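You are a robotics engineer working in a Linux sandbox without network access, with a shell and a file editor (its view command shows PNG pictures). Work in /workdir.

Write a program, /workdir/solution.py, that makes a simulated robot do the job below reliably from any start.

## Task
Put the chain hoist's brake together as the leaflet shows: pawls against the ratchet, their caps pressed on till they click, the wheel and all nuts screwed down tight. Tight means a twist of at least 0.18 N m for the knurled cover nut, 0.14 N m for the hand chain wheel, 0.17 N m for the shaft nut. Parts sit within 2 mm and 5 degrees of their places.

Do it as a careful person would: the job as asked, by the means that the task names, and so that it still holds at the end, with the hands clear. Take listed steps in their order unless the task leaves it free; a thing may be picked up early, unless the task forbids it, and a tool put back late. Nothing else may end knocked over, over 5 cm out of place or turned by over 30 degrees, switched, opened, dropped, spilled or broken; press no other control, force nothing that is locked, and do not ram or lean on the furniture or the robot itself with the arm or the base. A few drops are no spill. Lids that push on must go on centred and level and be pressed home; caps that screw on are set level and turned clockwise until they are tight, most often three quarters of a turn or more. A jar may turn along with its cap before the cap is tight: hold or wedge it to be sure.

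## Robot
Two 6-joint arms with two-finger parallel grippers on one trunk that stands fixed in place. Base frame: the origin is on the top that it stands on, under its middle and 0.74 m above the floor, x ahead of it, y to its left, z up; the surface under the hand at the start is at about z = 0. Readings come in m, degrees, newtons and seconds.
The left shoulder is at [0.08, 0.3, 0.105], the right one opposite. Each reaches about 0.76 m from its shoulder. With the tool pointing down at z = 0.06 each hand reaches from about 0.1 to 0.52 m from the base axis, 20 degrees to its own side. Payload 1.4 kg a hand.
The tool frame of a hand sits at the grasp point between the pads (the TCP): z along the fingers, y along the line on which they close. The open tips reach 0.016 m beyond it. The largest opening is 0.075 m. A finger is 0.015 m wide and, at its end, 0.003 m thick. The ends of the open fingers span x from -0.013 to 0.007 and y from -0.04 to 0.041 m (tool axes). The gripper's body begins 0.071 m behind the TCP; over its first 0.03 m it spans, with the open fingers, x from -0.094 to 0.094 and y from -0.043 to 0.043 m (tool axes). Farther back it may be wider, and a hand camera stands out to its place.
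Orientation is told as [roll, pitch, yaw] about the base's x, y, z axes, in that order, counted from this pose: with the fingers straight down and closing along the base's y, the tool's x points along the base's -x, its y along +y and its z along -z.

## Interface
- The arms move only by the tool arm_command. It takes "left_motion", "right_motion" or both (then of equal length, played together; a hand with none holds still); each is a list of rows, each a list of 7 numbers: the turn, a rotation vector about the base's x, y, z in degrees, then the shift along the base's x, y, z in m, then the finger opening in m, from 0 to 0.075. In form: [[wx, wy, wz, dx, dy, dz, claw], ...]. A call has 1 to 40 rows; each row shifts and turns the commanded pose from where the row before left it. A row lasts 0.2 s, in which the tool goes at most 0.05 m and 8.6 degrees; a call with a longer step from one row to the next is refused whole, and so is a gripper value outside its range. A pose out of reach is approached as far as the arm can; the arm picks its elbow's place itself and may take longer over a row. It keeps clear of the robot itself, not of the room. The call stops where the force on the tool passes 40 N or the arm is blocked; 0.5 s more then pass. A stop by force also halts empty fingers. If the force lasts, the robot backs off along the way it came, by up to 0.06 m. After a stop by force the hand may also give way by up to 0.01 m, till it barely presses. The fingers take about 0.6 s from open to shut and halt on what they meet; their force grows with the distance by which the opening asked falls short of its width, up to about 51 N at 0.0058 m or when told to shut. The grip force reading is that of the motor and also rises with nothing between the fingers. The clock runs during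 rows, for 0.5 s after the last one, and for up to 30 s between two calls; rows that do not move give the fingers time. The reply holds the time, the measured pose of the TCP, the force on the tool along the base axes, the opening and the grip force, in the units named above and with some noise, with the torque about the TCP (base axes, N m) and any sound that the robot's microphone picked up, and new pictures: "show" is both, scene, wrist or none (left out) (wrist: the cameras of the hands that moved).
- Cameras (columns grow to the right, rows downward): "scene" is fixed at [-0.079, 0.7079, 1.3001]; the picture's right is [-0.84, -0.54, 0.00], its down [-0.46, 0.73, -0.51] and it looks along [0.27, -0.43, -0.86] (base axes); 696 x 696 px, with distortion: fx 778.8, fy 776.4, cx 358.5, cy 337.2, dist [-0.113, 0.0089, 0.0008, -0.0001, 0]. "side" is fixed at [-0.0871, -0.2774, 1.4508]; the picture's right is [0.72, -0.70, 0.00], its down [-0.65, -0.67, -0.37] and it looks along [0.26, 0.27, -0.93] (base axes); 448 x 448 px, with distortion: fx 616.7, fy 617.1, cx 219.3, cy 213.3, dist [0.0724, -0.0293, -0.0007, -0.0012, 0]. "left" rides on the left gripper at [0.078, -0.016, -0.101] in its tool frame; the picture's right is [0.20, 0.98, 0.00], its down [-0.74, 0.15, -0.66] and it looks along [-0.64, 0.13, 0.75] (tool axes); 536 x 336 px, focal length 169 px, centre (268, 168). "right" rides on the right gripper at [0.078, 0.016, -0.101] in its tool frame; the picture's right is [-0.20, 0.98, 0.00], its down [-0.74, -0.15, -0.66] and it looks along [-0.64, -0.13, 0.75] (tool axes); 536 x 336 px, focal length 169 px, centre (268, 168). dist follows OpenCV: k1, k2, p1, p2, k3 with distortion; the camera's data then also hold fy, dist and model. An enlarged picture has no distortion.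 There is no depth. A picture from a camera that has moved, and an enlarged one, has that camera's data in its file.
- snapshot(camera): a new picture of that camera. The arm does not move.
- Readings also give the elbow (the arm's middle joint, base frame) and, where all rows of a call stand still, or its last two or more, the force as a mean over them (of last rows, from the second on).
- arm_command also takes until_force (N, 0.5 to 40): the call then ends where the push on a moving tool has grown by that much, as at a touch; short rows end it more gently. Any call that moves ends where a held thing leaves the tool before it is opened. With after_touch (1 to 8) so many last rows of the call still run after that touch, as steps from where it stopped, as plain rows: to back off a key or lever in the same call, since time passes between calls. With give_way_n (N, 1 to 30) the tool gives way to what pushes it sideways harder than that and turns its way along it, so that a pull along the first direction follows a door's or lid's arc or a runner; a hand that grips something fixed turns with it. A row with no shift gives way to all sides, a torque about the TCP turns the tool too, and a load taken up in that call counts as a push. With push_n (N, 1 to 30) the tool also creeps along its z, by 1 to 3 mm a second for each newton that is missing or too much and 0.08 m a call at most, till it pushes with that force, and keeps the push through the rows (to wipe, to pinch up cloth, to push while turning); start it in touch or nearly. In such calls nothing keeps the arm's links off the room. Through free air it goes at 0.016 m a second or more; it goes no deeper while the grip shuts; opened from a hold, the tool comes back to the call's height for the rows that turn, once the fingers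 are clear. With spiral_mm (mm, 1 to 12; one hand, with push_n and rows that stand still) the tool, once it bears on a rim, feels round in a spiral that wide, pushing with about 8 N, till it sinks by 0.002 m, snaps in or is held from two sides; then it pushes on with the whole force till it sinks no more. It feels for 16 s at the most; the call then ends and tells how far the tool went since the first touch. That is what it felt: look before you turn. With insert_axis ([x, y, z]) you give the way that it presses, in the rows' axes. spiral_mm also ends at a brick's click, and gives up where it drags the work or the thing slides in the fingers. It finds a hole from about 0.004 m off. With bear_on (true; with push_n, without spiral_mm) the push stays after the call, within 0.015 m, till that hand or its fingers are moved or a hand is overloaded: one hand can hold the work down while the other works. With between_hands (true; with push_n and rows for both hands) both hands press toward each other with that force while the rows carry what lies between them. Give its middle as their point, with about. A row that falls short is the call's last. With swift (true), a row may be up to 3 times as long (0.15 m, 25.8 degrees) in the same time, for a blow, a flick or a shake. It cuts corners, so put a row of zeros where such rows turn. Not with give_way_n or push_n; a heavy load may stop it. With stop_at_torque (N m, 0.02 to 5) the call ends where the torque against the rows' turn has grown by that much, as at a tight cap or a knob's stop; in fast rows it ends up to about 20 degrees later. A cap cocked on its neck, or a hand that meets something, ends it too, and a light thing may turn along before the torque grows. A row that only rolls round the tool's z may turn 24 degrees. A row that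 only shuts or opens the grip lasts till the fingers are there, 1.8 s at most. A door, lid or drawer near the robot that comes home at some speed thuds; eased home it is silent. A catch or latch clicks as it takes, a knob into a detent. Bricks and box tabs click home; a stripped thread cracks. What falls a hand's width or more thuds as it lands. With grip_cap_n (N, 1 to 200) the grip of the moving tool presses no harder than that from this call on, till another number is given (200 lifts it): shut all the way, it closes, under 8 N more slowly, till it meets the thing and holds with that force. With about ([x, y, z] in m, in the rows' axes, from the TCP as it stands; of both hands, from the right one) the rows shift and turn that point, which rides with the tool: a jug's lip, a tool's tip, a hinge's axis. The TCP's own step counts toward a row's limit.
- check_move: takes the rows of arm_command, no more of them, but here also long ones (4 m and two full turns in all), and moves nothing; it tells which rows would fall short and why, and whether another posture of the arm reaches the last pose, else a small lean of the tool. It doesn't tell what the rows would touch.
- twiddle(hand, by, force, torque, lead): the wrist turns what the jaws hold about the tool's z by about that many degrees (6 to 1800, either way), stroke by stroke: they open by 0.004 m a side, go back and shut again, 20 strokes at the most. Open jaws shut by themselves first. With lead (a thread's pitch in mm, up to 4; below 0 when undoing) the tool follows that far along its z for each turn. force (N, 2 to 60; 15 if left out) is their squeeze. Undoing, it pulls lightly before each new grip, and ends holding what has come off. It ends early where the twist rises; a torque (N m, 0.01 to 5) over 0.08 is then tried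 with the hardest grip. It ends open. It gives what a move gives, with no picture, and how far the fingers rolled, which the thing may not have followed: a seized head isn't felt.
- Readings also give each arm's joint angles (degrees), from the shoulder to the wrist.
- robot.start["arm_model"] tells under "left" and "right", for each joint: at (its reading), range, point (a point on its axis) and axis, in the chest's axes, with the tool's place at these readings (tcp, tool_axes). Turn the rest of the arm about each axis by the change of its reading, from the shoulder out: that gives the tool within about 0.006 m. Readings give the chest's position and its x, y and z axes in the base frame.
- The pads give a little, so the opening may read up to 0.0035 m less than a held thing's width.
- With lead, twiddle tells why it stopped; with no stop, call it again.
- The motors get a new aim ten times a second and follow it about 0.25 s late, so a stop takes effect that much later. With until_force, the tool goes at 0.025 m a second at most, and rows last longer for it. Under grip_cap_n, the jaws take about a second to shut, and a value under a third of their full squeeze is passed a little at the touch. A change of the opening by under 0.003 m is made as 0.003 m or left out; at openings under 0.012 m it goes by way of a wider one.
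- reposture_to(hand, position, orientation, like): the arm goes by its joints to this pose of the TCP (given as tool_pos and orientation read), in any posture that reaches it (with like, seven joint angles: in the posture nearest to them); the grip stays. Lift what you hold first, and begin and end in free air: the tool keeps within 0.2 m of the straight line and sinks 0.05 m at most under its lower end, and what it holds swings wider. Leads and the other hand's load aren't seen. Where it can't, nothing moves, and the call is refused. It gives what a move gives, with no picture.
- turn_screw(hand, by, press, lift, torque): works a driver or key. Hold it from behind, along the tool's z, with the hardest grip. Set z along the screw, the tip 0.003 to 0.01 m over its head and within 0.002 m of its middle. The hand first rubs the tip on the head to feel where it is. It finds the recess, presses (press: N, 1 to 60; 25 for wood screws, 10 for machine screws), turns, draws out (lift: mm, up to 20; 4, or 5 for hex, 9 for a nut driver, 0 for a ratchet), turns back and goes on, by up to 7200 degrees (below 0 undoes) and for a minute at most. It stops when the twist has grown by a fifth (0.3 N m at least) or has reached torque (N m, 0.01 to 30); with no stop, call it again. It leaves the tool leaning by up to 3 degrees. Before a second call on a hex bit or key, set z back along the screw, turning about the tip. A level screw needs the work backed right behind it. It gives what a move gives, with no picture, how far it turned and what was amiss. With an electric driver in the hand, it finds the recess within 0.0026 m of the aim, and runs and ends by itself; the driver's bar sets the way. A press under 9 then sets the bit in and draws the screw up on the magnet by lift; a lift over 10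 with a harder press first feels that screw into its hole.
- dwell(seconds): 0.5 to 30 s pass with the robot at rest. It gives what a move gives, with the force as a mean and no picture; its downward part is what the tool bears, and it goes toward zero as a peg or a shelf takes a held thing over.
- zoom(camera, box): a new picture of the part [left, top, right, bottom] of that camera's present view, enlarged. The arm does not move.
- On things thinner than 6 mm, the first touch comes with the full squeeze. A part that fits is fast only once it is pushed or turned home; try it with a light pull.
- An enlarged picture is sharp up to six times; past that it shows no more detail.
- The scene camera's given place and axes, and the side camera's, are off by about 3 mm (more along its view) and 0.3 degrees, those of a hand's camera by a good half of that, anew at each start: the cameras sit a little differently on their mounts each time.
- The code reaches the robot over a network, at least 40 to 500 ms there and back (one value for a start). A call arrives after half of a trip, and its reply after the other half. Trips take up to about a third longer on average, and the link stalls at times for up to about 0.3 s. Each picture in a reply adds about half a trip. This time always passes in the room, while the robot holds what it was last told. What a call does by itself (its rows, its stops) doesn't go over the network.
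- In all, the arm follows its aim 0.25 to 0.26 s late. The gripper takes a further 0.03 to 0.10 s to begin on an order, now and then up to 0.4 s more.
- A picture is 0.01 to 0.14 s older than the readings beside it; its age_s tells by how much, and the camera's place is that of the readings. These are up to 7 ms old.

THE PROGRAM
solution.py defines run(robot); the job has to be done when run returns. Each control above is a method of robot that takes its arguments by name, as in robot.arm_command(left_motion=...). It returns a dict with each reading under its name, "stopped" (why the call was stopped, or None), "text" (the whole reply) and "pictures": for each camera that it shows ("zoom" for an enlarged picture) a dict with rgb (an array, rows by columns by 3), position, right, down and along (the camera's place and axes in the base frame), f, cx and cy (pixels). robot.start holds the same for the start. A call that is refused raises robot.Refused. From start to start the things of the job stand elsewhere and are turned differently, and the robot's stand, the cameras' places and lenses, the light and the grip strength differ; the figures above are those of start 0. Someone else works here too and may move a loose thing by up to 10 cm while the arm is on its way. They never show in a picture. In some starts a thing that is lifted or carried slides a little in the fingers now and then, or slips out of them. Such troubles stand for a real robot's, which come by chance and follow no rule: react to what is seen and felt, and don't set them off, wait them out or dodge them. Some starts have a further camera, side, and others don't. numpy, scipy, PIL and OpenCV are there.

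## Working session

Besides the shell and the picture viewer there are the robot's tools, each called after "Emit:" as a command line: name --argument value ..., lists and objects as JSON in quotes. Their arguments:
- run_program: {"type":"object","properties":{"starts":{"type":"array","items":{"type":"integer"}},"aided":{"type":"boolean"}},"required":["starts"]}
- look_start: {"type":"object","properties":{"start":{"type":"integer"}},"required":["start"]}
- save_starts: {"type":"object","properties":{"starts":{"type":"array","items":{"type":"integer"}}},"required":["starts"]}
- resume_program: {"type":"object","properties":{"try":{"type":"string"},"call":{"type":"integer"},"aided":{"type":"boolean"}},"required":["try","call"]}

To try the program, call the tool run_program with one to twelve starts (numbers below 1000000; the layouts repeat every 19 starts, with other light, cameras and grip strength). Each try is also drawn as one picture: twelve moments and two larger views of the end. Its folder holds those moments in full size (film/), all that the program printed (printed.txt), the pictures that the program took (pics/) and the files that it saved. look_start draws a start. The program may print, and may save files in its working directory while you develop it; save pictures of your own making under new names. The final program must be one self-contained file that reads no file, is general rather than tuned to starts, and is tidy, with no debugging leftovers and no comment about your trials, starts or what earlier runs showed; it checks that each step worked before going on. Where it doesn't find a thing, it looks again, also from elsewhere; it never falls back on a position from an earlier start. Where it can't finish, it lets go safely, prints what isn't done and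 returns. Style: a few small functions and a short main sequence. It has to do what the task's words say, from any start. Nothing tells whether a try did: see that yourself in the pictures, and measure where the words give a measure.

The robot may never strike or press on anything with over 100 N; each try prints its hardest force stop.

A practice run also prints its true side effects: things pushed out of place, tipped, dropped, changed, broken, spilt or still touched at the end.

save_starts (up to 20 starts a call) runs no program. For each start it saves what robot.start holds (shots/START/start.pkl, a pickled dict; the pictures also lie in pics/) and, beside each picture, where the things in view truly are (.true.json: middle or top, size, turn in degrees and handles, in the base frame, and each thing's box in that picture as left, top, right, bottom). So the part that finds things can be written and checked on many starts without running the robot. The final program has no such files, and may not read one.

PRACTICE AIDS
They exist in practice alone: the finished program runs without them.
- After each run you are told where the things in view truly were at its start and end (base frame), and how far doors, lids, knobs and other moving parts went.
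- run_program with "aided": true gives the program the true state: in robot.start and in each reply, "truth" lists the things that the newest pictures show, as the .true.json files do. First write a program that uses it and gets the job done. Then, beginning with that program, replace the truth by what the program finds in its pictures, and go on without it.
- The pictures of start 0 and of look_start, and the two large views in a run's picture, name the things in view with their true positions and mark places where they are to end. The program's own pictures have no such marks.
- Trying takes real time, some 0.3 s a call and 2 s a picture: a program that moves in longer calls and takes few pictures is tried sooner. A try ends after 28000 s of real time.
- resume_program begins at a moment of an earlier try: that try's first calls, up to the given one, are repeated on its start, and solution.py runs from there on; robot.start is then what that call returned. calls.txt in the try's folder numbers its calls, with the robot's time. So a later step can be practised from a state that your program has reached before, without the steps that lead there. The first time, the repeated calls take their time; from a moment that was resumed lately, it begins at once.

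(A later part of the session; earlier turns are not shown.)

```bash
cd /workdir; cat src/b_models.py; cat dev/driver.py; cat dev/dbg.py
```

```text
# ---------------------------------------------------------------- models

def circle(radius, x=0, y=0, corners=40, phase=0):
    angle = np.radians(phase + np.arange(corners) * 360 / corners)
    return np.c_[x + radius * np.cos(angle), y + radius * np.sin(angle)]


def rectangle(half_x, half_y, x=0, y=0):
    return np.array([(half_x, -half_y), (half_x, half_y), (-half_x, half_y), (-half_x, -half_y)]) + [x, y]


def hull(*outlines):
    points = np.vstack(outlines)
    return points[ConvexHull(points).vertices]


class Prism:
    """An upright solid with an anticlockwise outline. A clockwise outline is the rim of a hole."""

    def __init__(self, corners, bottom, top, rims=("bottom", "top"), tint=None, inset=0.25):
        self.corners, self.bottom, self.top, self.rims, self.tint = np.array(corners, float), bottom, top, rims, tint
        sides = np.roll(self.corners, -1, 0) - self.corners
        lengths = norm(sides, axis=1)
        self.along = sides / lengths[:, None]
        self.normals = self.along[:, ::-1] * [1, -1]
        self.opaque = (self.corners * self.normals).sum(1) @ lengths > 0
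        self.sharp = (self.along * np.roll(self.along, 1, 0)).sum(1) < 0.7
        counts = np.maximum(1, np.round(lengths / 2)).astype(int)
        self.side = np.repeat(np.arange(len(counts)), counts)
        fractions = np.concatenate([(np.arange(n) + 0.5) / n for n in counts])
        self.rim = self.corners[self.side] + sides[self.side] * fractions[:, None]
        self.levels = np.linspace(bottom, top, 2 * max(1, int((top - bottom) / 1.5)) + 1)[1::2]
        walls = ConvexHull(self.corners[::1 if self.sharp.any() or len(counts) < 20 else 2]).equations
        self.planes = np.vstack([np.insert(walls, 2, 0, 1), [0, 0, 1, -top], [0, 0, -1, bottom]])
        self.middle = self.corners.mean(0)
        radii = norm(self.corners - self.middle, axis=1)
        self.radius, self.round = radii.max(), len(radii) >= 12 and np.ptp(radii) < 4
        spots = self.rim[::len(self.rim) // 12 + 1]
        self.face = np.insert(spots + inset * (self.middle - spots), 2, top, 1)

    def edges(self, eye):
        """Points and directions of the edges that face the eye."""
        front = ((eye[:2] - self.corners) * self.normals).sum(1) > 0
        points, along = [np.zeros((0, 3))], [np.zeros((0, 3))]
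        for rim, level, open_to_eye in (("top", self.top, eye[2] > self.top),
                                        ("bottom", self.bottom, eye[2] < self.bottom)):
            if rim in self.rims:
                seen = front[self.side] | open_to_eye
                points.append(np.insert(self.rim[seen], 2, level, 1))
                along.append(np.insert(self.along[self.side][seen], 2, 0, 1))
        if self.opaque and self.top - self.bottom > 1:
            for corner in self.corners[(front != np.roll(front, 1)) | (self.sharp & front)]:
                points.append(np.c_[np.tile(corner, (len(self.levels), 1)), self.levels])
                along.append(np.tile([0.0, 0, 1], (len(self.levels), 1)))
        return np.vstack(points), np.vstack(along)

    def distance(self, points):
        """How far points are from this solid and all that is under it."""
        if self.round:
            beside = norm(points[:, :2] - self.middle, axis=1) - self.radius
        else:
            beside = (points @ self.planes[:-2, :3].T + self.planes[:-2, 3]).max(1)
        above = points[:, 2] - self.top
        return np.hypot(beside.clip(0), above.clip(0)) + np.maximum(beside, above).clip(None, 0)

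    def placed(self, pose):
        """This solid after a shift and a turn about the vertical."""
        corners = apply(pose, np.insert(self.corners, 2, 0, 1))[:, :2]
        return Prism(corners, self.bottom + pose[2, 3], self.top + pose[2, 3], self.rims, self.tint)


class Wire:
    """A line of edges that is always in view."""
    opaque = False

    def __init__(self, corners, counts, tint=None):
        corners, self.tint = np.array(corners, float), tint
        sides = np.diff(corners, axis=0)
        self.points = np.vstack([np.linspace(a, b, 2 * n + 1)[1::2] for a, b, n in zip(corners, corners[1:], counts)])
        self.along = np.repeat(sides / norm(sides, axis=1)[:, None], counts, 0)
        self.face = 0.9 * self.points[::5] + 0.1 * self.points.mean(0)

    def edges(self, eye):
        return self.points, self.along


def finger_outlines(width):
    corners = [(6.3, 18.5, -40), (5.7, 7.57, -12.3), (5.7, 2.8, 14.55), (5.7, -0.1, 14.55), (-6.2, -0.1, 14.25),
               (-31.1, 0.4, -15)]
    return [Wire([(x, s * (width / 2 + y), z) for x, y, z in corners], [14, 20, 8, 8, 20]) for s in (1, -1)]


def rod(radius, bottom, top, x=0, y=0, **options):
    return Prism(circle(radius, x, y), bottom, top, **options)


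def bore(radius, bottom, top, x=0):
    return Prism(circle(radius, x)[::-1], bottom, top)


def ring(radius, height, hole, tint):
    return [rod(radius, 0, height, tint=tint, inset=(1 - hole / radius) / 2), bore(hole, 0, height)]


# Tints are the logarithms of red over green and of blue over green, less those of the table. Sun or shade add to them.
STEEL, PAPER, BLUE, RED = (-.11, .25), (-.1, .2), (-.4, .62), (.95, .15)
ORANGE, BRASS, BROWN = (.6, -.4), (.25, -.78), (.34, .02)
LIGHTS = np.array([(0, 0), (-.1, .23)], np.float32)
PLATE = 85
STUD, POST = 47, 70


def hoist_model():
    model = [Prism(hull(circle(64, corners=48), circle(16, 0, POST, 24), circle(16, 0, -POST, 24)), -5, 0, tint=ORANGE),
             rod(7, 0, 30, rims=["bottom"]), rod(6.5, 30, 59, rims=["top"]), rod(5, 59, 71.5)]
    for s in (1, -1):
        model += [rod(7, 0, 76, y=s * POST), rod(4, 76, 86.6, y=s * POST), rod(2.5, 0, 13.3, s * 44.56, s * 24.97),
                  rod(7, 0, 8, s * STUD), rod(4, 8, 16.7, s * STUD), rod(3, 16.7, 23, s * STUD)]
    return [solid.placed(shift(z=PLATE)) for solid in model]


def pawl_model():
    angle = np.radians(np.linspace(55.5, 317, 30))
    corners = [*8.8 * np.c_[np.cos(angle), np.sin(angle)], (20.4, 6.9), (23, 25.4)]
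    return [Prism(corners, 0, 8, tint=BLUE), bore(4.3, 0, 8)]


def ratchet_model():
    teeth = np.stack([circle(29.4, corners=24), circle(26.5, corners=24, phase=0.5)], 1).reshape(-1, 2)
    return [Prism(teeth, 0, 6, tint=STEEL), bore(16, 0, 6)]


def hexagon(flats, bottom, top):
    return Prism(circle(flats / np.sqrt(3), corners=6, phase=30), bottom, top, tint=STEEL)


@dataclass(eq=False)
class Kind:
    """What a part looks like and how it is held: by faces so far apart, about a level, with the tips so high,
    from these sides and so far off its middle. After a fall it may be tipped by one of the falls."""
    name: str
    model: list
    width: float
    level: float
    tips: float
    yaws: np.ndarray = field(default_factory=lambda: np.arange(0, 360, 10))
    period: float = 0
    offsets: np.ndarray = 0
    falls: tuple = ()

    @property
    def height(self):
        return max(solid.top for solid in self.model)

    @property
    def radius(self):
        return max(norm(solid.corners, axis=1).max() for solid in self.model)

    @property
    def hole(self):
        return max(solid.radius for solid in self.model if not solid.opaque)

    @property
    def round(self):
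        return len(self.yaws) > 6

    @property
    def room(self):
        return [solid for solid in self.model if solid.opaque]

    @property
    def footprint(self):
        return np.vstack([np.insert(solid.rim[::4], 2, 0, 1) for solid in self.model])

    @property
    def body(self):
        """Points inside it, and their tint."""
        solid = next(solid for solid in self.model if solid.tint)
        return solid.face - [0, 0, min(4, (solid.top - solid.bottom) / 2)], solid.tint

    @property
    def turns(self):
        return np.arange(0, self.period or 1, 12 if self.radius > 60 else 90)

    @property
    def stances(self):
        """The ways in which it may lie on a place."""
        flat = range(0, self.period, 45) if self.period else [0] if self.round else [0, 30]
        poses = np.array([turn("z", yaw) @ fall @ shift(z=-self.height / 2) for fall in (shift(), *self.falls)
                          for yaw in (range(0, 360, 45 if self.period else 30) if abs(fall[2, 2]) < 0.5 else flat)])
        return shift(z=-self.lowest(poses)) @ poses

    def bounds(self, pose):
        return apply(pose, np.vstack([self.footprint, self.footprint + [0, 0, self.height]]))

    def lowest(self, pose):
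        return self.bounds(pose)[..., 2].min(-1)

    def place(self, pose):
        """The place under its middle on which it lies."""
        return shift(*apply(pose, np.array([0, 0, self.height / 2]))[:2], self.lowest(pose))


@dataclass(eq=False)
class Fixture:
    """What a thing that stays in its place looks like, the room that it takes up, and how it may be turned."""
    name: str
    model: list
    room: list
    radius: float
    turns: np.ndarray


FLATS = np.arange(30, 360, 60)
SIDE, BACK = turn("y", 90), turn("y", 180)
MECHANISM = hoist_model()
HUB = Kind("brake hub", [rod(26, 0, 6, tint=STEEL), rod(11, 6, 16.2), bore(7.2, 0, 17.8)], 22, 12, 7.5)
DISC = Kind("friction disc", ring(26, 3, 11.4, BROWN), 52, 1.5, -1.5)
BUSH = Kind("bronze bush", ring(14.9, 6, 11.25, BRASS), 29.8, 3.5, 0.5)
RATCHET = Kind("ratchet ring", ratchet_model(), 58.5, 3.5, 0.5, falls=[BACK])
PAWL = Kind("pawl", pawl_model(), 17.6, 5, 1, np.array([43, 30, 17, 223, 210, 197]), 360,
            falls=[BACK, *SIDE @ turn("z", [47, -123])])
CAP = Kind("pawl cap", [rod(7.45, 0, 10.5, rims=["bottom"], tint=RED), rod(6.2, 11.9, 12, rims=["top"]),
                        bore(3.1, 0, 7)], 14.9, 8, 3, falls=[SIDE, BACK])
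FLANGE = circle(54.12, corners=12)
WHEEL = Kind("hand chain wheel", [hexagon(30.35, 24.85, 39), bore(7, 25, 39), Prism(FLANGE, 10.4, 13.4),
                                  Prism(FLANGE, 21.85, 24.85, tint=STEEL)], 30, 34, 29, FLATS + 60)
WASHER = Kind("check washer", ring(13, 4, 5.2, STEEL), 26, 2.2, 0)
SHAFT_NUT = Kind("shaft nut", [hexagon(24, 0, 11), bore(5.25, 0, 11)], 24, 6.5, 1.5, FLATS, falls=[SIDE])
GUARD = Kind("wheel guard", [Prism(rectangle(87.8, 26.85), 14.3, 17, tint=ORANGE), bore(4.8, 14.3, 17, POST),
                             bore(4.8, 14.3, 17, -POST), Prism(rectangle(60, 26.85), 0, 14.3, ["bottom"])],
             54, 11, 4, np.tile([0, 180], 3), 180, np.repeat([0, -45, 45], 2))
COVER_NUT = Kind("knurled cover nut", [rod(13.5, 3, 13, tint=BRASS), rod(8.9, 0, 3, rims=["bottom"]),
                                       bore(4.25, 0, 13)], 27, 8.5, 3, falls=[SIDE, BACK])
ON_REST = [(HUB, shift(-85, -45, 21)), (BUSH, shift(-5, -45, 21)), (WASHER, shift(70, -45, 21)),
           (DISC, shift(-88, 45, 21)), (DISC, shift(-2, 45, 21)), (RATCHET, shift(87, 45, 21))]
ON_TABLE = [GUARD, WHEEL, PAWL, PAWL, CAP, CAP, COVER_NUT, COVER_NUT, SHAFT_NUT]

STAND = [Prism(rectangle(75, 100), 0, 23), rod(64, 23, 80, rims=[]), rod(28, 59, 68, 119), bore(17, 59, 68, 119)]
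RAILS = [Prism(rectangle(125, 85), 0, 12), Prism(rectangle(115, 11, y=45), 12, 21),
         Prism(rectangle(115, 6, y=-45), 12, 21)]
HOOK, WALL = Prism(rectangle(45, 10, 60), 0, 70), Prism(rectangle(10, 1000, 530), 0, 900)
NEXT_BENCH_THINGS = Prism(rectangle(105, 250, 135, -1020), 0, 260)
HOIST = Fixture("hoist", MECHANISM + STAND, [*MECHANISM, *STAND[:3], HOOK, WALL, NEXT_BENCH_THINGS], 130,
                np.arange(-80, 81, 10))
REST = Fixture("parts rest", RAILS + [solid.placed(pose) for kind, pose in ON_REST for solid in kind.model], RAILS, 150,
               np.arange(0, 360, 8))
LEAFLET = Fixture("leaflet", [Wire([(0, -210, 3), (0, 210, 3), (150, 210, 260), (150, -210, 260), (0, -210, 3)],
                                   [30, 22, 30, 22], PAPER)],
                  [Prism(rectangle(100 - 12.5 * k, 210, 100 + 12.5 * k), 43 * k, 43 * k + 43) for k in range(6)], 260,
                  np.arange(-72, 73, 6))


@dataclass(eq=False)
class Part:
    """A part or a fixture, and where it was last seen. One that has gone astray may lean, and on anything."""
    kind: Kind
    pose: np.ndarray
    fitted: bool = False
    astray: bool = False

    def solids(self):
        if lean_of(self.pose) > 5:
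            points = self.kind.bounds(self.pose)
            return [Prism(hull(points[:, :2]), points[:, 2].min(), points[:, 2].max())]
        return [solid.placed(self.pose) for solid in self.kind.room]

    def screens(self, margin):
        return [solid.planes - [0, 0, 0, margin] for solid in self.solids()]
import sys; sys.path.insert(0,'/workdir/dev')
import dbg, core
def run(robot):
    core.run(dbg.begin(robot))
import pickle,time,os,sys
from core import *
import core
np.set_printoptions(precision=2,suppress=True,linewidth=170)
HOISTS={**{k:(360,50,0) for k in (0,5,6,11,12,15,16,17)},**{k:(360,150,0) for k in (1,2,9)},3:(310,100,0),**{k:(360,-150,0) for k in (4,7,14)},8:(360,-100,0),13:(310,0,0),18:(360,200,-45),10:(355,140,-45)}
def layout(): return int(os.getcwd().split('start')[-1].split('_')[0])%19
def hoist_pose(k): x,y,a=HOISTS[k];return shift(x,y)@turn('z',a)
def tp(p,yaw,tilt): return shift(*p)@turn('z',yaw)@turn('y',-tilt)@DOWN
def draw(view,model,pose,k=1,col=(0,255,0),im=None):
    if im is None: im=cv2.resize((255*(view.rgb/255)**0.7).astype(np.uint8),None,fx=k,fy=k,interpolation=cv2.INTER_CUBIC)
    P,t=outline(model,pose,view);uv=view.pixels(apply(pose,P))
    for u,v in (uv[view.shows(uv)]+0.5)*k-0.5: cv2.circle(im,(int(u*8),int(v*8)),6,col,-1,cv2.LINE_AA,3)
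    return im
def sheet(ims,cols,f='/tmp/a.png'):
    H=max(i.shape[0] for i in ims);W=max(i.shape[1] for i in ims)
    ims=[np.pad(i,((0,H-i.shape[0]),(0,W-i.shape[1]),(0,0))) for i in ims]
    while len(ims)%cols: ims.append(ims[0]*0)
    cv2.imwrite(f,np.vstack([np.hstack(ims[i:i+cols]) for i in range(0,len(ims),cols)])[...,::-1])
def jgo(arm,T,**k):
    q=arm.motors_for(T);assert leeway(q)>0,q
    n=int(np.abs(q-arm.motors).max()/4)+2
    return arm.run(np.linspace(arm.motors,q,n)[1:],**k)
def slim(v):
    return dict(rgb=v.rgb,f=v.lens[0,0],fy=v.lens[1,1],cx=v.lens[0,2],cy=v.lens[1,2]),v.pose,v.screens
KINDS={k.name:k for k in (HOIST,REST,LEAFLET,HUB,DISC,BUSH,RATCHET,PAWL,CAP,WHEEL,WASHER,SHAFT_NUT,GUARD,COVER_NUT)}
def truth_pose(t):
    T=shift(*(np.array(t['centre'][:2])*1000),t['foot_top_z'][0]*1000)@turn('z',t['yaw'])
    return T@shift(-7.5,-8.2) if t['name']=='pawl' else T
def start_truth(s):
    import glob,json
    T={}
    for f in glob.glob(f'/workdir/shots/{s}/pics/*.true.json'):
        for t in json.load(open(f))['things']: T[t['name'],tuple(t['centre'])]=t
    return list(T.values())
class Rb:
    def __init__(s,k): s.start=pickle.load(open(f'/workdir/shots/{k}/start.pkl','rb'))
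STD=('chest','time_s')+tuple(f'{a}_{b}' for a in ('left','right') for b in ('tool_pos','orientation','contact_force','torque','width','finger_force','joint','elbow','mean'))+('left joints allow','right joints allow')
def start_no(): return int(os.getcwd().split('start')[-1].split('_')[0])
class Spy:
    """counts calls, logs"""
    def __init__(s,robot,n=0): s.r=robot;s.start=robot.start;s.Refused=robot.Refused;s.n=n;s.truth=robot.start.get('truth');s.t=0
    def __getattr__(s,name):
        if name.startswith('__'): raise AttributeError(name)
        def f(**k):
            r=getattr(s.r,name)(**k);s.n+=1;s.t=r.get('time_s',s.t)
            if r.get('truth') and name!='arm_command': s.truth=r['truth']
            if name=='arm_command':
                side='left' if 'left_motion' in k else 'right';m=np.array(k[side+'_motion'])
                extra=[l for l in r['text'].split('\n') if not l.startswith(STD)]
                print(s.n,s.t,side[0],len(m),(m[:,:6].sum(0)*[1,1,1,1e3,1e3,1e3]).round(1).tolist(),round(m[-1,6]*1e3,1),{a:b for a,b in k.items() if 'motion' not in a},'->',(np.array(r[side+'_tool_pos'])*1e3).round(1).tolist(),'F',r[side+'_contact_force'],'M',r[side+'_torque'],'w',round(r[side+'_width']*1e3,1),r[side+'_finger_force'],' '.join(extra)[:200],file=CALLS,flush=True)
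            return r
        return f
LOG=CALLS=None;SPY=None
def begin(robot,n=0):
    global LOG,CALLS,SPY
    LOG=open('dev.txt','w');CALLS=open('moves.txt','w');os.makedirs('tr',exist_ok=True);SPY=Spy(robot,n);core.trace=trace_;return SPY
def log(*a): print(SPY.n,SPY.t,*a,file=LOG,flush=True);print('#',*a,file=CALLS,flush=True)
def trace_(what,arm=None,view=None,model=None,found=None,guess=None,*more):
    if view is None and model is not None:
        b=model
        if found is None and what!='SURVEYED': return log(what)
        if what=='SURVEYED':
            log(what,'hoist',b.hoist[:2,3],round(yaw_of(b.hoist),1));T=[t for t in SPY.start.get('truth') or []]
            for p in b.parts:
                c=[(norm(truth_pose(t)[:2,3]-p.pose[:2,3]),t) for t in T if t['name']==p.kind.name]
                log('   ',p.kind.name,p.pose[:3,3],round(yaw_of(p.pose)),*([] if not c else ['err',p.pose[:2,3]-truth_pose(min(c,key=lambda x:x[0])[1])[:2,3]]))
        elif SPY.start.get('truth'):
            b.robot.snapshot(camera='scene');n=found.kind.name
            log(what,n,[(t['centre'],t['yaw'],t['tilt'],t['foot_top_z']) for t in SPY.truth if t['name']==n] if what!='DONE' else tru(b,n)+(tru(b,'pawl') if n=='pawl cap' else []))
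        else: log(what,found.kind.name)
        if what.startswith('TROUBLE'):
            if b.carry: cv2.imwrite(f'tr/{SPY.n:04d}_TROUBLE_w.jpg',b.carry.arm.look(b.carry.pose[:3,3],70).rgb[...,::-1])
            p=SPY.start['pictures']['scene'];z=enlarge(b.robot,'scene',View(p),b.carry.pose[:3,3] if b.carry else b.hoist[:3,3],200)
            cv2.imwrite(f'tr/{SPY.n:04d}_TROUBLE_s.jpg',z.rgb[...,::-1])
        else: save(b,what if what=='SURVEYED' else str([i for i,s in enumerate(core.STEPS) if s is found][0]))
        return
    if view is None: return log(what,*([] if arm is None else [arm.side,'w',round(arm.width,1),arm.reply['stopped'] and arm.reply['stopped'][:70]]))
    log(what,arm.side if arm else '',round(found.score,2),untwist(inv(guess)@found.pose),found.pose[:3,3],*[round(m,2) if isinstance(m,float) else m for m in more])
    cv2.imwrite(f'tr/{SPY.n:04d}_{what}.jpg',draw(view,model,found.pose)[...,::-1])
    if what!='exact': pickle.dump((what,slim(view),model,found,guess,arm and arm.motors,arm and arm.side,arm and arm.tool),open(f'tr/{SPY.n:04d}_{what}.pkl','wb'))
def peek(bench,name,point=None,radius=95,cams=('scene','side')):
    for c in cams:
        p=bench.pics[c];z=enlarge(bench.robot,c,View(p),bench.hoist[:3,3]+[0,0,120] if point is None else point,radius,p['dist'])
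        cv2.imwrite(f'tr/{SPY.n:04d}_{name}_{c}.jpg',(255*(z['rgb'][...,::-1]/255)**0.7).astype(np.uint8))
    for t in SPY.truth or []:
        if norm(np.array(t['centre'][:2])*1e3-bench.hoist[:2,3])<100: log('  truth',t['name'],t['centre'],t['yaw'],t['tilt'],t['foot_top_z'])
def save(bench,name):
    r=bench.robot;bench.robot=None;fv=bench.first_views;bench.first_views={}
    for a in bench.arms: a.robot=None
    pickle.dump((bench,SPY.n),open(f'ck_{name}.pkl','wb'));print('CHECKPOINT',name,SPY.n,file=CALLS)
    bench.robot=r;bench.first_views=fv
    for a in bench.arms: a.robot=r
def load(robot,f):
    bench,n=pickle.load(open(f,'rb'));r=begin(robot,n);bench.robot=r
    for a in bench.arms: a.robot=r
    for p in bench.parts: p.kind=KINDS[p.kind.name]
    return bench
def aided_bench(robot):
    b=Bench(begin(robot));b.pics=robot.start['pictures'];b.hoist=hoist_pose(layout());TT=robot.start['truth']
    b.parts=[Part(KINDS[t['name']],truth_pose(t)) for t in TT if t['name'] in KINDS]
    b.fixtures=[x.placed(b.hoist) for x in HOIST+HOIST_STAND+HOIST_ROOM]+[x.placed(truth_pose(t)) for t in TT if 'rest' in t['name'] for x in REST]
    for a in b.arms: log('fingers',a.find_fingers())
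    return b

def tiles(b,cam='scene',n=3):
    p=b.pics[cam];H,W=p['rgb'].shape[:2];out=[]
    for i in range(n):
        for j in range(n):
            x0,y0=j*W*0.7/(n-1),i*H*0.7/(n-1)
            out.append(b.robot.zoom(camera=cam,box=[int(x0),int(y0),int(x0+0.3*W),int(y0+0.3*H)])['pictures']['zoom'])
    return out
def by_truth(b,part):
    for a in b.arms[:1]: b.robot.snapshot(camera='scene')
    others=[p for p in b.parts if p.kind is part.kind and p is not part]
    c=[t for t in SPY.truth if t['name']==part.kind.name and all(norm(truth_pose(t)[:2,3]-p.pose[:2,3])>10 or abs(truth_pose(t)[2,3]-p.pose[2,3])>5 for p in others)]
    log('by_truth',c)
    if c: part.pose=truth_pose(c[0])
def tru(b,name):
    return [(t['centre'],t['yaw'],t['tilt'],t['foot_top_z']) for t in SPY.truth or [] if t['name']==name and norm(np.array(t['centre'][:2])*1e3-b.hoist[:2,3])<100]
```

```bash
cd /workdir; cat /tmp/seats.py; ls runs | sed 's/_start.*//' | sort | uniq -c | tail -20; ls runs/054_start489 runs/050_start381
```

```text
import glob,re,numpy as np,collections
D=collections.defaultdict(list)
for f in sorted(glob.glob('/workdir/runs/0[45]*/dev.txt')):
    L=open(f).read().splitlines();cur=None;last=None;nd=0
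    for i,l in enumerate(L):
        m=re.search(r'(FETCH|REGRIP) (.*?) (left|right)',l)
        if m: cur=m[2]+(str(nd) if 'disc' in m[2] else '')
        if 'DONE friction' in l: nd+=1
        if ' creep ' in l: last=float(re.search(r'\[(.*?)\]',l)[1].split()[2])
        if ' SEAT ' in l and cur and ('disc' in cur or 'ratchet' in cur or 'bush' in cur or 'hub' in cur):
            v=[float(x) for x in re.search(r'\[(.*?)\]',l)[1].split()]
            D[cur].append((f.split('/')[3],int(l.split()[0]),float(l.split()[3]),last,v[3],v[4],v[5]))
for k,v in D.items():
    a=np.array([x[2:] for x in v],float);print(k,len(v),'creep z pct',np.percentile(a[:,1],[0,10,50,90,100]).round(1),'seat z pct',np.percentile(a[:,4],[0,10,50,90,100]).round(1))
    for x in v:
        if x[-1]>1.0 or x[3]>1.0: print('     ',x)
      6 036
      6 037
      6 038
      4 039
      4 040
      6 041
      2 042
      8 043
     10 044
      1 045
      1 046
      1 047
     12 048
      1 049
     12 050
      1 051
      1 052
      1 053
     12 054
      1 055
runs/050_start381:
calls.txt
ck_0.pkl
ck_1.pkl
ck_10.pkl
ck_11.pkl
ck_12.pkl
ck_13.pkl
ck_14.pkl
ck_2.pkl
ck_3.pkl
ck_4.pkl
ck_5.pkl
ck_6.pkl
ck_7.pkl
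ck_8.pkl
ck_9.pkl
ck_SURVEYED.pkl
dev.txt
film
film.png
moves.txt
pics
printed.txt
solution.py
tr

runs/054_start489:
calls.txt
film
film.png
pics
printed.txt
solution.py
```

```bash
cd /workdir; cat src/c_vision.py
```

```text
# ---------------------------------------------------------------- fitting models to pictures

COARSE, FINE = (1.5, 1, 0.6, 0.4, 0.25), (0.65, 0.4, 0.25)


class View:
    """A picture, the pose of its camera, the solids that may stand in its way, and the tint it gives the table."""

    def __init__(self, picture, pose=None, screens=(), table=None):
        self.lens = np.array([[picture["f"], 0, picture["cx"]],
                              [0, picture.get("fy", picture["f"]), picture["cy"]], [0, 0, 1]])
        self.distortion = np.array(picture.get("dist", np.zeros(5)))
        self.rgb = cv2.undistort(picture["rgb"], self.lens, self.distortion) if "dist" in picture else picture["rgb"]
        self.pose = camera_pose(picture) if pose is None else pose
        self.screens = list(screens)
        self.image = cv2.GaussianBlur(self.rgb.astype(np.float32), (0, 0), 0.7)
        self.size = np.array(self.rgb.shape[1::-1])
        self.fields = {}
        if table is not None:
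            self.table = table

    def pixels(self, points):
        seen = apply(inv(self.pose), points)
        return seen[..., :2] / seen[..., 2:].clip(1) * self.lens.diagonal()[:2] + self.lens[:2, 2] - 0.5

    def shows(self, pixels):
        return ((pixels > 2) & (pixels < self.size - 3)).all(-1)

    def scale(self, pose):
        """Pixels per mm at a pose."""
        return self.lens[0, 0] / max((inv(self.pose) @ pose)[2, 3], 30)

    @cached_property
    def table(self):
        points = grid(10, (100, 520), (-500, 500))[:, :3, 3]
        pixels = self.pixels(points[unscreened(points, self)])
        colours = lookup(self.image, pixels[self.shows(pixels)])
        return np.median(tint_of(colours[colours.sum(1) >= np.median(colours.sum(1))]), 0)

    def resemblance(self, tint):
        """How much each pixel has a tint, under each of the lights."""
        if tint not in self.fields:
            off = norm(tint_of(self.image)[:, :, None] - (self.table + tint + LIGHTS).astype(np.float32), axis=3)
            self.fields[tint] = np.exp(-0.5 * (off / (0.11 + 0.17 * norm(tint))) ** 2)
        return self.fields[tint]

    def edge_field(self, blur):
        """Edge strength times the doubled direction of the gradient."""
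        blur = round(max(blur, 0.5), 1)
        if blur not in self.fields:
            image = np.log(self.image + 25)
            gx, gy = (cv2.Sobel(image, cv2.CV_32F, i, 1 - i, scale=1 / 8) for i in (1, 0))
            xx, yy, xy = (gx * gx).sum(2), (gy * gy).sum(2), (gx * gy).sum(2)
            doubled = np.dstack([xx - yy, 2 * xy]) / (xx + yy + 0.05 ** 2)[..., None]
            self.fields[blur] = cv2.GaussianBlur(doubled, (0, 0), blur)
        return self.fields[blur]


def camera_pose(picture):
    pose = shift(*1000 * np.array(picture["position"]))
    axes = np.column_stack([picture["right"], picture["down"], picture["along"]])
    pose[:3, :3] = Rotation.from_matrix(axes).as_matrix()
    return pose


def enlarge(robot, camera, whole, point, radius):
    """Zooms in on a point, given the camera's whole view."""
    focus, centre = whole.lens.diagonal()[:2], whole.lens[:2, 2]
    offset = (whole.pixels(point) - centre) / focus
    offset *= 1 + whole.distortion[0] * (offset @ offset) + whole.distortion[1] * (offset @ offset) ** 2
    half = whole.size / 2 * np.clip(2 * radius * whole.scale(shift(*point)) / whole.size[1], 1 / 6, 1)
    middle = np.clip(offset * focus + centre, half, whole.size - half)
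    box = [int(round(side)) for side in (*middle - half, *middle + half)]
    return View(robot.zoom(camera=camera, box=box)["pictures"]["zoom"], whole.pose, whole.screens, whole.table)


def grid(step, xs, ys=(-660, 660)):
    return shift(*(axis.ravel() for axis in np.meshgrid(np.arange(*xs, step), np.arange(*ys, step))))


def tint_of(colours):
    logs = np.log(colours + 8)
    return logs[..., ::2] - logs[..., 1:2]


def lookup(image, pixels):
    columns, rows = np.moveaxis(np.round(pixels).astype(int), -1, 0)
    return image[rows.clip(0, image.shape[0] - 1), columns.clip(0, image.shape[1] - 1)]


def sample(image, pixels):
    return cv2.remap(image, pixels.astype(np.float32), None, cv2.INTER_LINEAR)


def hidden(points, eye, planes):
    """Which points a convex solid, given by its planes, hides from the eye."""
    near, far = points @ planes[:, :3].T + planes[:, 3], planes[:, :3] @ eye + planes[:, 3]
    crossing = near / np.where(near == far, 1e-9, near - far)
    enter = np.where(near > 0, np.where(far > 0, np.inf, crossing), 0).max(1)
    leave = np.where((near <= 0) & (far > 0), crossing, 1).min(1)
    return enter < leave


def unscreened(points, view):
    seen = np.ones(len(points), bool)
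    for planes in view.screens:
        seen &= ~hidden(points, view.pose[:3, 3], planes)
    return seen


def outline(model, pose, view):
    """Points on the edges of a model that the view can see, and their directions, in the model's frame."""
    eye = apply(inv(pose), view.pose[:3, 3])
    edges = [solid.edges(eye) for solid in model]
    points, along = (np.vstack(column) for column in zip(*edges))
    owner = np.repeat(np.arange(len(model)), [len(e[0]) for e in edges])
    seen = unscreened(apply(pose, points), view)
    for i, solid in enumerate(model):
        if solid.opaque:
            seen &= (owner == i) | ~hidden(points, eye, solid.planes + [0, 0, 0, 0.3])
    return points[seen], along[seen]


def projected(view, poses, points, along):
    """Pixels of edge points, the edges' directions there, and pixels per mm along them."""
    pixels = view.pixels(apply(poses, points))
    direction = (view.pixels(apply(poses, points + 0.1 * along)) - pixels) * 10
    length = norm(direction, axis=-1, keepdims=True) + 1e-9
    return pixels, direction / length, length[..., 0]


def edges_across(view, pixels, direction, reach):
    """Offsets and weights of the strongest picture edges on a line across each model edge."""
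    step = max(0.5, reach / 24)
    offsets = np.arange(-int(reach / step) - 2, int(reach / step) + 3) * step
    line = pixels[:, None] + (direction[:, ::-1] * [1, -1])[:, None] * offsets[:, None]
    profile = sum(sample(view.image, line + k * direction[:, None]) for k in (-1.5, 0, 1.5)) / 3
    slope = np.gradient(profile, offsets, axis=1)
    steep, contrast = norm(slope, axis=2), norm(slope / (profile + 25), axis=2)[:, 1:-1]
    left, middle, right = steep[:, :-2], steep[:, 1:-1], steep[:, 2:]
    at = offsets[1:-1] + step * np.clip(0.5 * (left - right) / np.minimum(left - 2 * middle + right, -1e-9), -.5, .5)
    weight = ((middle >= left) & (middle > right)) * contrast ** 2 / (contrast ** 2 + 0.04 ** 2)
    weight *= np.sqrt(contrast / contrast.max(1, keepdims=True).clip(1e-6))
    best = np.argsort(-weight, 1)[:, :4]
    return np.take_along_axis(at, best, 1), np.take_along_axis(weight, best, 1)


def edge_equations(model, pose, view, tolerance):
    points, along = outline(model, pose, view)
    pixels, direction, length = projected(view, pose, points, along)
    inside = view.shows(pixels)
    if inside.sum() < 5:
        return None
    points, pixels, direction = points[inside], pixels[inside], direction[inside]
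    to_camera = inv(view.pose) @ pose
    seen = apply(to_camera, points)
    zoom = view.lens[0, 0] / seen[:, 2]
    spread = max(0.6, tolerance * np.median(zoom))
    at, weight = edges_across(view, pixels, direction, 3 * spread + 1)
    normal = direction[:, ::-1] * [1, -1]
    pull = np.c_[normal, -(normal * seen[:, :2]).sum(1) / seen[:, 2]] * zoom[:, None] @ to_camera[:3, :3] / spread
    return np.c_[np.radians(np.cross(points, pull)), pull], at / spread, weight, np.minimum(1, length[inside] / zoom)


@dataclass
class Fit:
    pose: np.ndarray
    score: float = 0.0
    certainty: np.ndarray = None

    def __lt__(self, other):
        return self.score < other.score


def fit(model, view, guess, spread, tolerances=COARSE, start=None):
    """Pulls a model's edges onto the picture's edges. The spread is that of the guess, in the model's frame."""
    found = Fit(guess if start is None else start)
    prior = np.diag(1 / np.square(spread))
    for tolerance in tolerances:
        equations = edge_equations(model, found.pose, view, tolerance)
        if not equations:
            return Fit(found.pose)
        slopes, at, weight, length = equations
        back, step = prior @ untwist(inv(guess) @ found.pose), np.zeros(6)
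        for _ in range(10):
            match = weight * np.exp(-0.5 * (at - (slopes @ step)[:, None]) ** 2)
            total = match.sum(1)
            trust = length * total / (total + 0.3) / 4
            certainty = slopes.T @ (slopes * trust[:, None])
            step = np.linalg.solve(prior + certainty, slopes.T @ (trust * (match * at).sum(1) / (total + 1e-9)) - back)
        found = Fit(found.pose @ twist(step), match.max(1) @ length / (length.sum() + 3), certainty)
    return found


def likeness(model, view, poses, blur):
    """A quick score of how well the model's outline lies on edges, for many similar poses."""
    points, along = outline(model, poses[0], view)
    if len(points) < 5:
        return np.zeros(len(poses))
    every = max(1, len(points) // 150)
    pixels, direction, _ = projected(view, poses, points[::every], along[::every])
    edge, (dx, dy) = sample(view.edge_field(blur), pixels), np.moveaxis(direction, -1, 0)
    return -(edge[..., 0] * (dx * dx - dy * dy) + edge[..., 1] * 2 * dx * dy).mean(1)


def search(model, view, guess, spread, pivot=None, count=1500):
    """The few most promising poses around a guess. They are spread about the pivot, or the guess itself."""
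    pivot = guess if pivot is None else pivot
    steps = random.normal(size=(count, 6)) * spread
    steps[0] = 0
    blur = np.clip(0.25 * max(spread[3:]) * view.scale(guess), 1.5, 12)
    for narrowing in (0.3, 0.12, 0.05):
        poses = pivot @ twist(steps) @ inv(pivot) @ guess
        best = np.argsort(-likeness(model, view, poses, blur))[:30]
        steps = np.repeat(steps[best], count // 30, 0)
        steps += random.normal(size=steps.shape) * spread * narrowing
        blur = max(1.2, 0.55 * blur)
    return poses[best[:12:3]]


def best_fit(model, view, guess, spread, pivot=None):
    spread = np.asarray(spread, float)
    loose = spread if pivot is None else [5, 5, 5, 30, 30, 30]
    starts = search(model, view, guess, spread, pivot)
    trials = [(COARSE, guess), (COARSE, starts[0]), *((FINE, start) for start in starts)]
    return max(fit(model, view, guess, loose, *trial) for trial in trials)


def turned_fit(model, view, pose, spread):
    """The fit of a model that stands in a pose, but at the other turn that looks best."""
    others = pose @ turn("z", np.arange(30, 331, 10))
    return fit(model, view, max(others, key=lambda other: likeness(model, view, other[None], 1.5)[0]), spread)


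def part_fit(kind, view, guess, spread):
    """The best fit of a part near a guess. It counts less where the picture lacks the part's tint."""
    found, (points, tint) = best_fit(kind.model, view, guess, spread), kind.body
    points = apply(found.pose, points)
    pixels = view.pixels(points)
    match = lookup(view.resemblance(tint), pixels[view.shows(pixels) & unscreened(points, view)]).max(1)
    found.score *= min(1, 0.45 + 2.75 * (match.sum() + 0.1) / (len(match) + 0.5))
    return found


def fallen_fit(kind, view, guess, doubt, solids):
    """The best fit of a part that may lie as guessed or there in any other way: most likely flat, but else leaning."""
    place, fits = kind.place(guess), []
    stances = [inv(place) @ guess, *kind.stances]
    for stance, (lean, rise, odds) in itertools.product(stances, ((1, 2, 1), (12, 2 + doubt / 2, 0.9))):
        spread = np.sqrt(np.square([[lean, lean, 20], [doubt, doubt, rise]]) @ np.square(stance[:3, :3])).ravel()
        fits.append(part_fit(kind, view, place @ stance, spread))
        fits[-1].score *= odds * plausibility(kind, view, fits[-1].pose, solids)
    return max(fits)


def plausibility(kind, view, pose, solids):
    """A factor that is low for a pose in which a part would be hidden, a mere line, afloat, or inside something."""
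    bounds, body, eye = kind.bounds(pose), apply(pose, kind.body[0]), apply(inv(pose), view.pose[:3, 3])
    stout = kind.height > 7 and kind.radius < 60
    in_sight = min(unscreened(body, view).mean(), 2.5 * abs(eye[2]) / norm(eye) + stout)
    afloat = min(bounds[:, 2].min(), clearance(bounds[None], 0, solids)[0])
    sunk = -np.median(np.minimum(body[:, 2], clearance(body[:, None], 0, solids)))
    return min(1, 0.4 + in_sight) * np.exp(-(max(0, afloat - 3, sunk - 1) / 7) ** 2)
```

```bash
cd /workdir; python3 /tmp/seats.py | cut -c1-150; cat runs/054_start489/printed.txt; head -c 1500 runs/054_start489/calls.txt
```

```text
brake hub 42 creep z pct [-0.8 -0.1  2.9 57.7 58. ] seat z pct [-0.6 -0.3 -0.   0.1  0.5]
      ('040_start0', 73, 0.77, 57.63, 0.02, 0.25, 0.19)
      ('040_start8', 180, 0.78, 57.99, -0.04, -0.11, -0.17)
      ('041_start12', 173, 0.8, 12.63, 0.23, 0.15, 0.12)
      ('041_start15', 110, 0.79, 13.78, 0.19, 0.02, -0.05)
      ('041_start4', 101, 0.83, 57.78, -0.09, 0.16, 0.1)
      ('043_start141', 160, 0.8, 7.81, 0.12, -0.22, -0.03)
      ('043_start143', 88, 0.76, 6.46, 0.41, -0.14, 0.05)
      ('043_start145', 93, 0.8, 8.3, 0.01, 0.3, 0.13)
      ('043_start147', 102, 0.85, 16.36, -0.4, -0.32, 0.47)
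      ('043_start151', 248, 0.76, 3.52, -0.07, 0.45, -0.06)
      ('044_start192', 63, 0.79, 57.97, -0.1, -0.11, -0.1)
      ('044_start197', 141, 0.83, 1.47, -0.03, 0.16, 0.02)
      ('044_start199', 93, 0.78, 11.18, 0.12, 0.1, -0.02)
      ('044_start201', 94, 0.82, 6.02, 0.37, -0.08, -0.09)
      ('044_start204', 79, 0.82, 48.7, -0.13, -0.03, -0.29)
      ('050_start382', 115, 0.8, 2.31, 0.11, 0.19, 0.15)
      ('050_start384', 94, 0.83, 3.75, -0.04, -0.25, -0.08)
      ('050_start385', 81, 0.8, 57.7, 0.19, 0.16, 0.13)
      ('050_start391', 106, 0.83, 57.98, 0.09, 0.1, 0.08)
      ('050_start392', 91, 0.83, 4.35, 0.26, -0.07, 0.01)
      ('050_start395', 111, 0.82, 56.83, -0.08, 0.04, 0.03)
      ('050_start396', 104, 0.8, 49.34, 0.02, 0.02, 0.06)
      ('050_start398', 102, 0.79, 42.04, 0.23, 0.06, -0.05)
friction disc0 41 creep z pct [-0.6  0.2  1.   2.4 15.5] seat z pct [-0.9 -0.1  0.4  0.6  0.7]
      ('040_start13', 126, 0.78, 15.46, 0.95, -0.73, -0.08)
      ('040_start3', 180, 0.73, 1.03, -0.6, -0.18, -0.03)
      ('041_start10', 154, 0.84, 1.22, 0.06, 0.33, 0.08)
      ('041_start12', 261, 0.78, 1.65, -0.31, 0.13, 0.41)
      ('041_start14', 172, 0.84, 1.02, 0.2, 0.08, 0.53)
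      ('041_start15', 166, 0.8, 1.22, -0.36, -0.04, 0.37)
      ('043_start143', 130, 0.83, 2.37, -0.02, 0.29, 0.56)
      ('043_start145', 142, 0.79, 5.35, 0.4, -0.12, 0.44)
      ('043_start148', 171, 0.8, 1.33, -0.65, -0.31, 0.46)
      ('043_start149', 137, 0.81, 1.16, 0.23, 0.01, 0.49)
      ('043_start150', 169, 0.73, 7.96, 0.37, -0.03, 0.59)
      ('043_start151', 290, 0.81, 1.23, -0.31, 0.32, 0.47)
      ('044_start191', 129, 0.8, 2.03, -0.09, 0.37, 0.38)
      ('044_start192', 105, 0.82, 1.42, -0.46, -0.11, 0.66)
      ('044_start195', 149, 0.8, 2.99, -0.15, 0.28, 0.58)
      ('044_start203', 158, 0.82, 1.39, -0.53, 0.27, -0.12)
      ('050_start381', 197, 0.83, 1.16, -0.18, -0.01, 0.42)
      ('050_start385', 127, 0.8, 1.24, -0.26, 0.2, 0.44)
      ('050_start390', 141, 0.79, 1.01, 0.11, 0.41, 0.53)
      ('050_start395', 158, 0.8, 1.23, -0.1, 0.26, 0.58)
bronze bush 41 creep z pct [-1.  -0.8 -0.3  0.6  9.4] seat z pct [-1.2 -0.6  0.   0.6  1. ]
      ('043_start141', 247, 0.62, 1.49, -0.1, -0.2, 0.31)
      ('044_start192', 146, 0.62, -0.45, -0.1, 0.06, 1.05)
      ('044_start199', 186, 0.65, 2.36, 0.22, 0.36, 0.11)
      ('050_start382', 203, 0.64, 8.1, 0.01, 0.15, 0.47)
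      ('050_start385', 173, 0.7, 9.42, 0.36, 0.26, -0.24)
ratchet ring 64 creep z pct [-0.9 -0.4  0.5  2.7 14.2] seat z pct [-5.   0.4  0.8  2.9  4.2]
      ('040_start8', 362, 0.67, 10.35, 0.08, -0.31, 0.7)
      ('041_start14', 265, 0.35, 3.11, -0.03, 0.19, 2.37)
      ('041_start14', 268, 0.35, 3.11, -1.03, 1.44, 2.33)
      ('041_start14', 276, 0.64, 3.11, -0.59, 0.68, 3.85)
      ('041_start14', 297, 0.63, 2.21, -0.59, -0.08, 2.65)
      ('041_start14', 300, 0.65, 2.21, -1.06, 0.82, 2.68)
      ('041_start14', 308, 0.67, 2.21, -1.01, 0.12, 2.95)
      ('041_start14', 329, 0.62, 1.22, 0.32, -0.6, 2.25)
      ('041_start14', 332, 0.61, 1.22, 0.23, -1.45, 2.11)
      ('041_start14', 340, 0.63, 1.22, 0.05, -0.29, 2.51)
      ('041_start14', 359, 0.62, -0.05, -0.64, -0.34, 1.35)
      ('043_start141', 288, 0.62, 14.17, 0.64, 0.15, 0.43)
      ('043_start145', 229, 0.66, 5.48, -1.22, -0.19, 0.15)
      ('043_start147', 311, 0.46, 1.37, -0.38, 0.11, 4.25)
      ('043_start147', 314, 0.65, 1.37, -0.56, 0.85, 3.21)
      ('043_start147', 322, 0.64, 1.37, -0.56, 0.06, 3.43)
      ('043_start147', 343, 0.68, 1.33, -0.46, 0.17, 2.39)
      ('043_start147', 346, 0.67, 1.33, -0.82, 0.73, 2.56)
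      ('043_start147', 354, 0.66, 1.33, -0.75, 0.11, 2.52)
      ('043_start147', 373, 0.67, 0.21, -0.34, 0.2, 1.49)
      ('043_start148', 260, 0.65, 1.93, 0.09, 0.04, 0.58)
      ('050_start391', 249, 0.68, 2.72, 0.91, -0.02, 2.53)
      ('050_start391', 253, 0.68, 2.72, 1.86, 0.3, 2.6)
      ('050_start391', 261, 0.69, 2.72, 0.92, 0.17, 2.72)
      ('050_start391', 288, 0.69, 0.85, 0.06, -0.86, 2.03)
      ('050_start391', 292, 0.66, 0.85, 0.18, -1.0, 3.39)
      ('050_start391', 300, 0.69, 0.85, 0.98, -1.44, 3.17)
      ('050_start391', 324, 0.68, 0.9, -0.09, 0.05, 1.68)
      ('050_start392', 215, 0.7, 2.2, 0.48, 0.32, 0.86)
      ('050_start395', 241, 0.69, 0.53, 0.41, 0.07, 1.4)
friction disc1 57 creep z pct [-0.9 -0.3  1.3  3.1  7.4] seat z pct [-1.1 -0.1  0.4  3.1  4. ]
      ('040_start13', 285, 0.78, 1.14, 0.3, -0.18, 0.35)
      ('040_start8', 432, 0.86, 1.26, 0.02, -0.32, 0.38)
      ('041_start14', 442, 0.85, 1.22, -0.03, 0.26, 1.38)
      ('043_start141', 330, 0.83, 1.66, 0.39, -0.19, 0.44)
      ('043_start143', 252, 0.82, 1.51, -0.06, 0.14, 0.82)
      ('043_start145', 275, 0.87, 1.21, -0.2, -0.19, 0.02)
      ('043_start147', 418, 0.4, 4.3, 0.25, 0.69, 3.42)
      ('043_start147', 422, 0.29, 4.3, 0.08, -0.25, 1.7)
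      ('043_start147', 430, 0.8, 4.3, -1.84, 4.09, 1.81)
      ('043_start148', 303, 0.76, 7.44, -0.2, -0.62, -0.08)
      ('043_start149', 258, 0.83, 3.59, -0.49, -0.41, 0.35)
      ('043_start150', 303, 0.75, 1.18, 0.14, 0.21, 0.32)
      ('043_start151', 423, 0.44, 1.33, -0.81, -0.57, 3.81)
      ('043_start151', 426, 0.25, 1.33, -0.37, -0.16, 2.3)
      ('043_start151', 434, 0.81, 1.33, -3.76, -1.16, 3.09)
      ('043_start151', 455, 0.48, 1.63, -0.83, -0.14, 3.66)
      ('043_start151', 458, 0.29, 1.63, -0.18, -0.44, 3.09)
      ('043_start151', 466, 0.47, 1.63, -1.66, -0.43, 2.77)
      ('043_start151', 487, 0.4, 1.91, -0.78, 0.61, 4.0)
      ('043_start151', 490, 0.22, 1.91, 0.15, 0.07, -1.06)
      ('043_start151', 498, 0.45, 1.91, -3.29, 0.21, 3.61)
      ('043_start151', 507, 0.83, 1.91, -4.16, 1.75, 2.09)
      ('043_start151', 550, 0.28, 3.14, 0.53, -0.61, 1.94)
      ('043_start151', 553, 0.3, 3.14, 0.14, -0.14, -0.87)
      ('043_start151', 561, 0.83, 3.14, 2.9, -2.69, 2.37)
      ('044_start195', 277, 0.84, 1.11, 0.18, 0.3, 0.5)
      ('044_start197', 307, 0.87, 2.18, -0.11, -0.05, 0.35)
      ('044_start203', 295, 0.85, 1.27, -0.09, 0.1, 0.14)
      ('049_start322', 250, 0.88, 1.87, -0.06, 0.36, 0.24)
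      ('050_start381', 315, 0.83, 1.75, 0.07, -0.29, 0.05)
      ('050_start382', 287, 0.85, 1.74, -0.15, -0.22, 0.36)
      ('050_start384', 249, 0.89, 1.35, -0.16, -0.08, 0.13)
      ('050_start389', 276, 0.85, 1.52, 0.12, 0.03, 0.36)
      ('050_start390', 268, 0.86, 1.96, -0.01, 0.14, 0.25)
      ('050_start391', 358, 0.82, 2.15, 0.31, 0.0, 0.91)
      ('050_start397', 249, 0.83, 1.24, -0.03, 0.11, 0.43)
1 0.1 s zoom
2 0.5 s zoom
3 0.8 s snapshot
4 2.2 s zoom
5 4.9 s zoom
6 14.6 s zoom
7 19.1 s arm_command
8 22.4 s arm_command
9 22.5 s zoom
10 29.6 s arm_command
11 33.6 s arm_command
12 33.8 s zoom
13 36.6 s arm_command
14 36.7 s zoom
15 40.6 s arm_command
16 40.8 s zoom
17 45.9 s arm_command
18 46.0 s snapshot
19 46.9 s zoom
20 49.1 s zoom
21 50.0 s zoom
22 51.9 s zoom
23 53.3 s zoom
24 54.2 s zoom
25 55.3 s zoom
26 56.4 s zoom
27 57.6 s zoom
28 58.3 s zoom
29 59.0 s zoom
30 59.7 s zoom
31 60.5 s zoom
32 61.7 s zoom
33 62.4 s zoom
34 63.2 s snapshot
35 64.0 s zoom
36 65.5 s zoom
37 66.2 s snapshot
38 66.8 s snapshot
39 67.2 s check_move
40 71.1 s arm_command
41 71.3 s zoom
42 73.1 s arm_command
43 74.0 s arm_command
44 75.2 s arm_command
45 75.4 s zoom
46 76.7 s arm_command
47 77.9 s arm_command
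48 78.8 s arm_command
49 80.0 s arm_command
50 80.9 s arm_command
51 82.3 s arm_command
52 83.8 s arm_command
53 84.8 s arm_command
54 86.1 s arm_command
55 86.2 s zoom
56 91.7 s arm_command
57 91.8 s zoom
58 93.0 s arm_command
59 94.0 s arm_command
60 94.9 s arm_command
61 95.9 s arm_command
62 96.8 s arm_command
63 98.0 s arm_command
64 98.8 s arm_command
65 100.1 s arm_command
66 100.2 s zoom
67 101.3 s arm_command
68 102.3 s arm_command
69 103.2 s arm_command
70 104.2 s arm_command
71 105.1 s arm_command
72 106.1 s arm_command
73 106.3 s zoom
74 107.6 s arm_command
75 108.8 s arm_command
76 110.1 s arm_command
77 111.1 s arm_command
78 112.4 s arm_command
79 113.4 s arm_command
8
```

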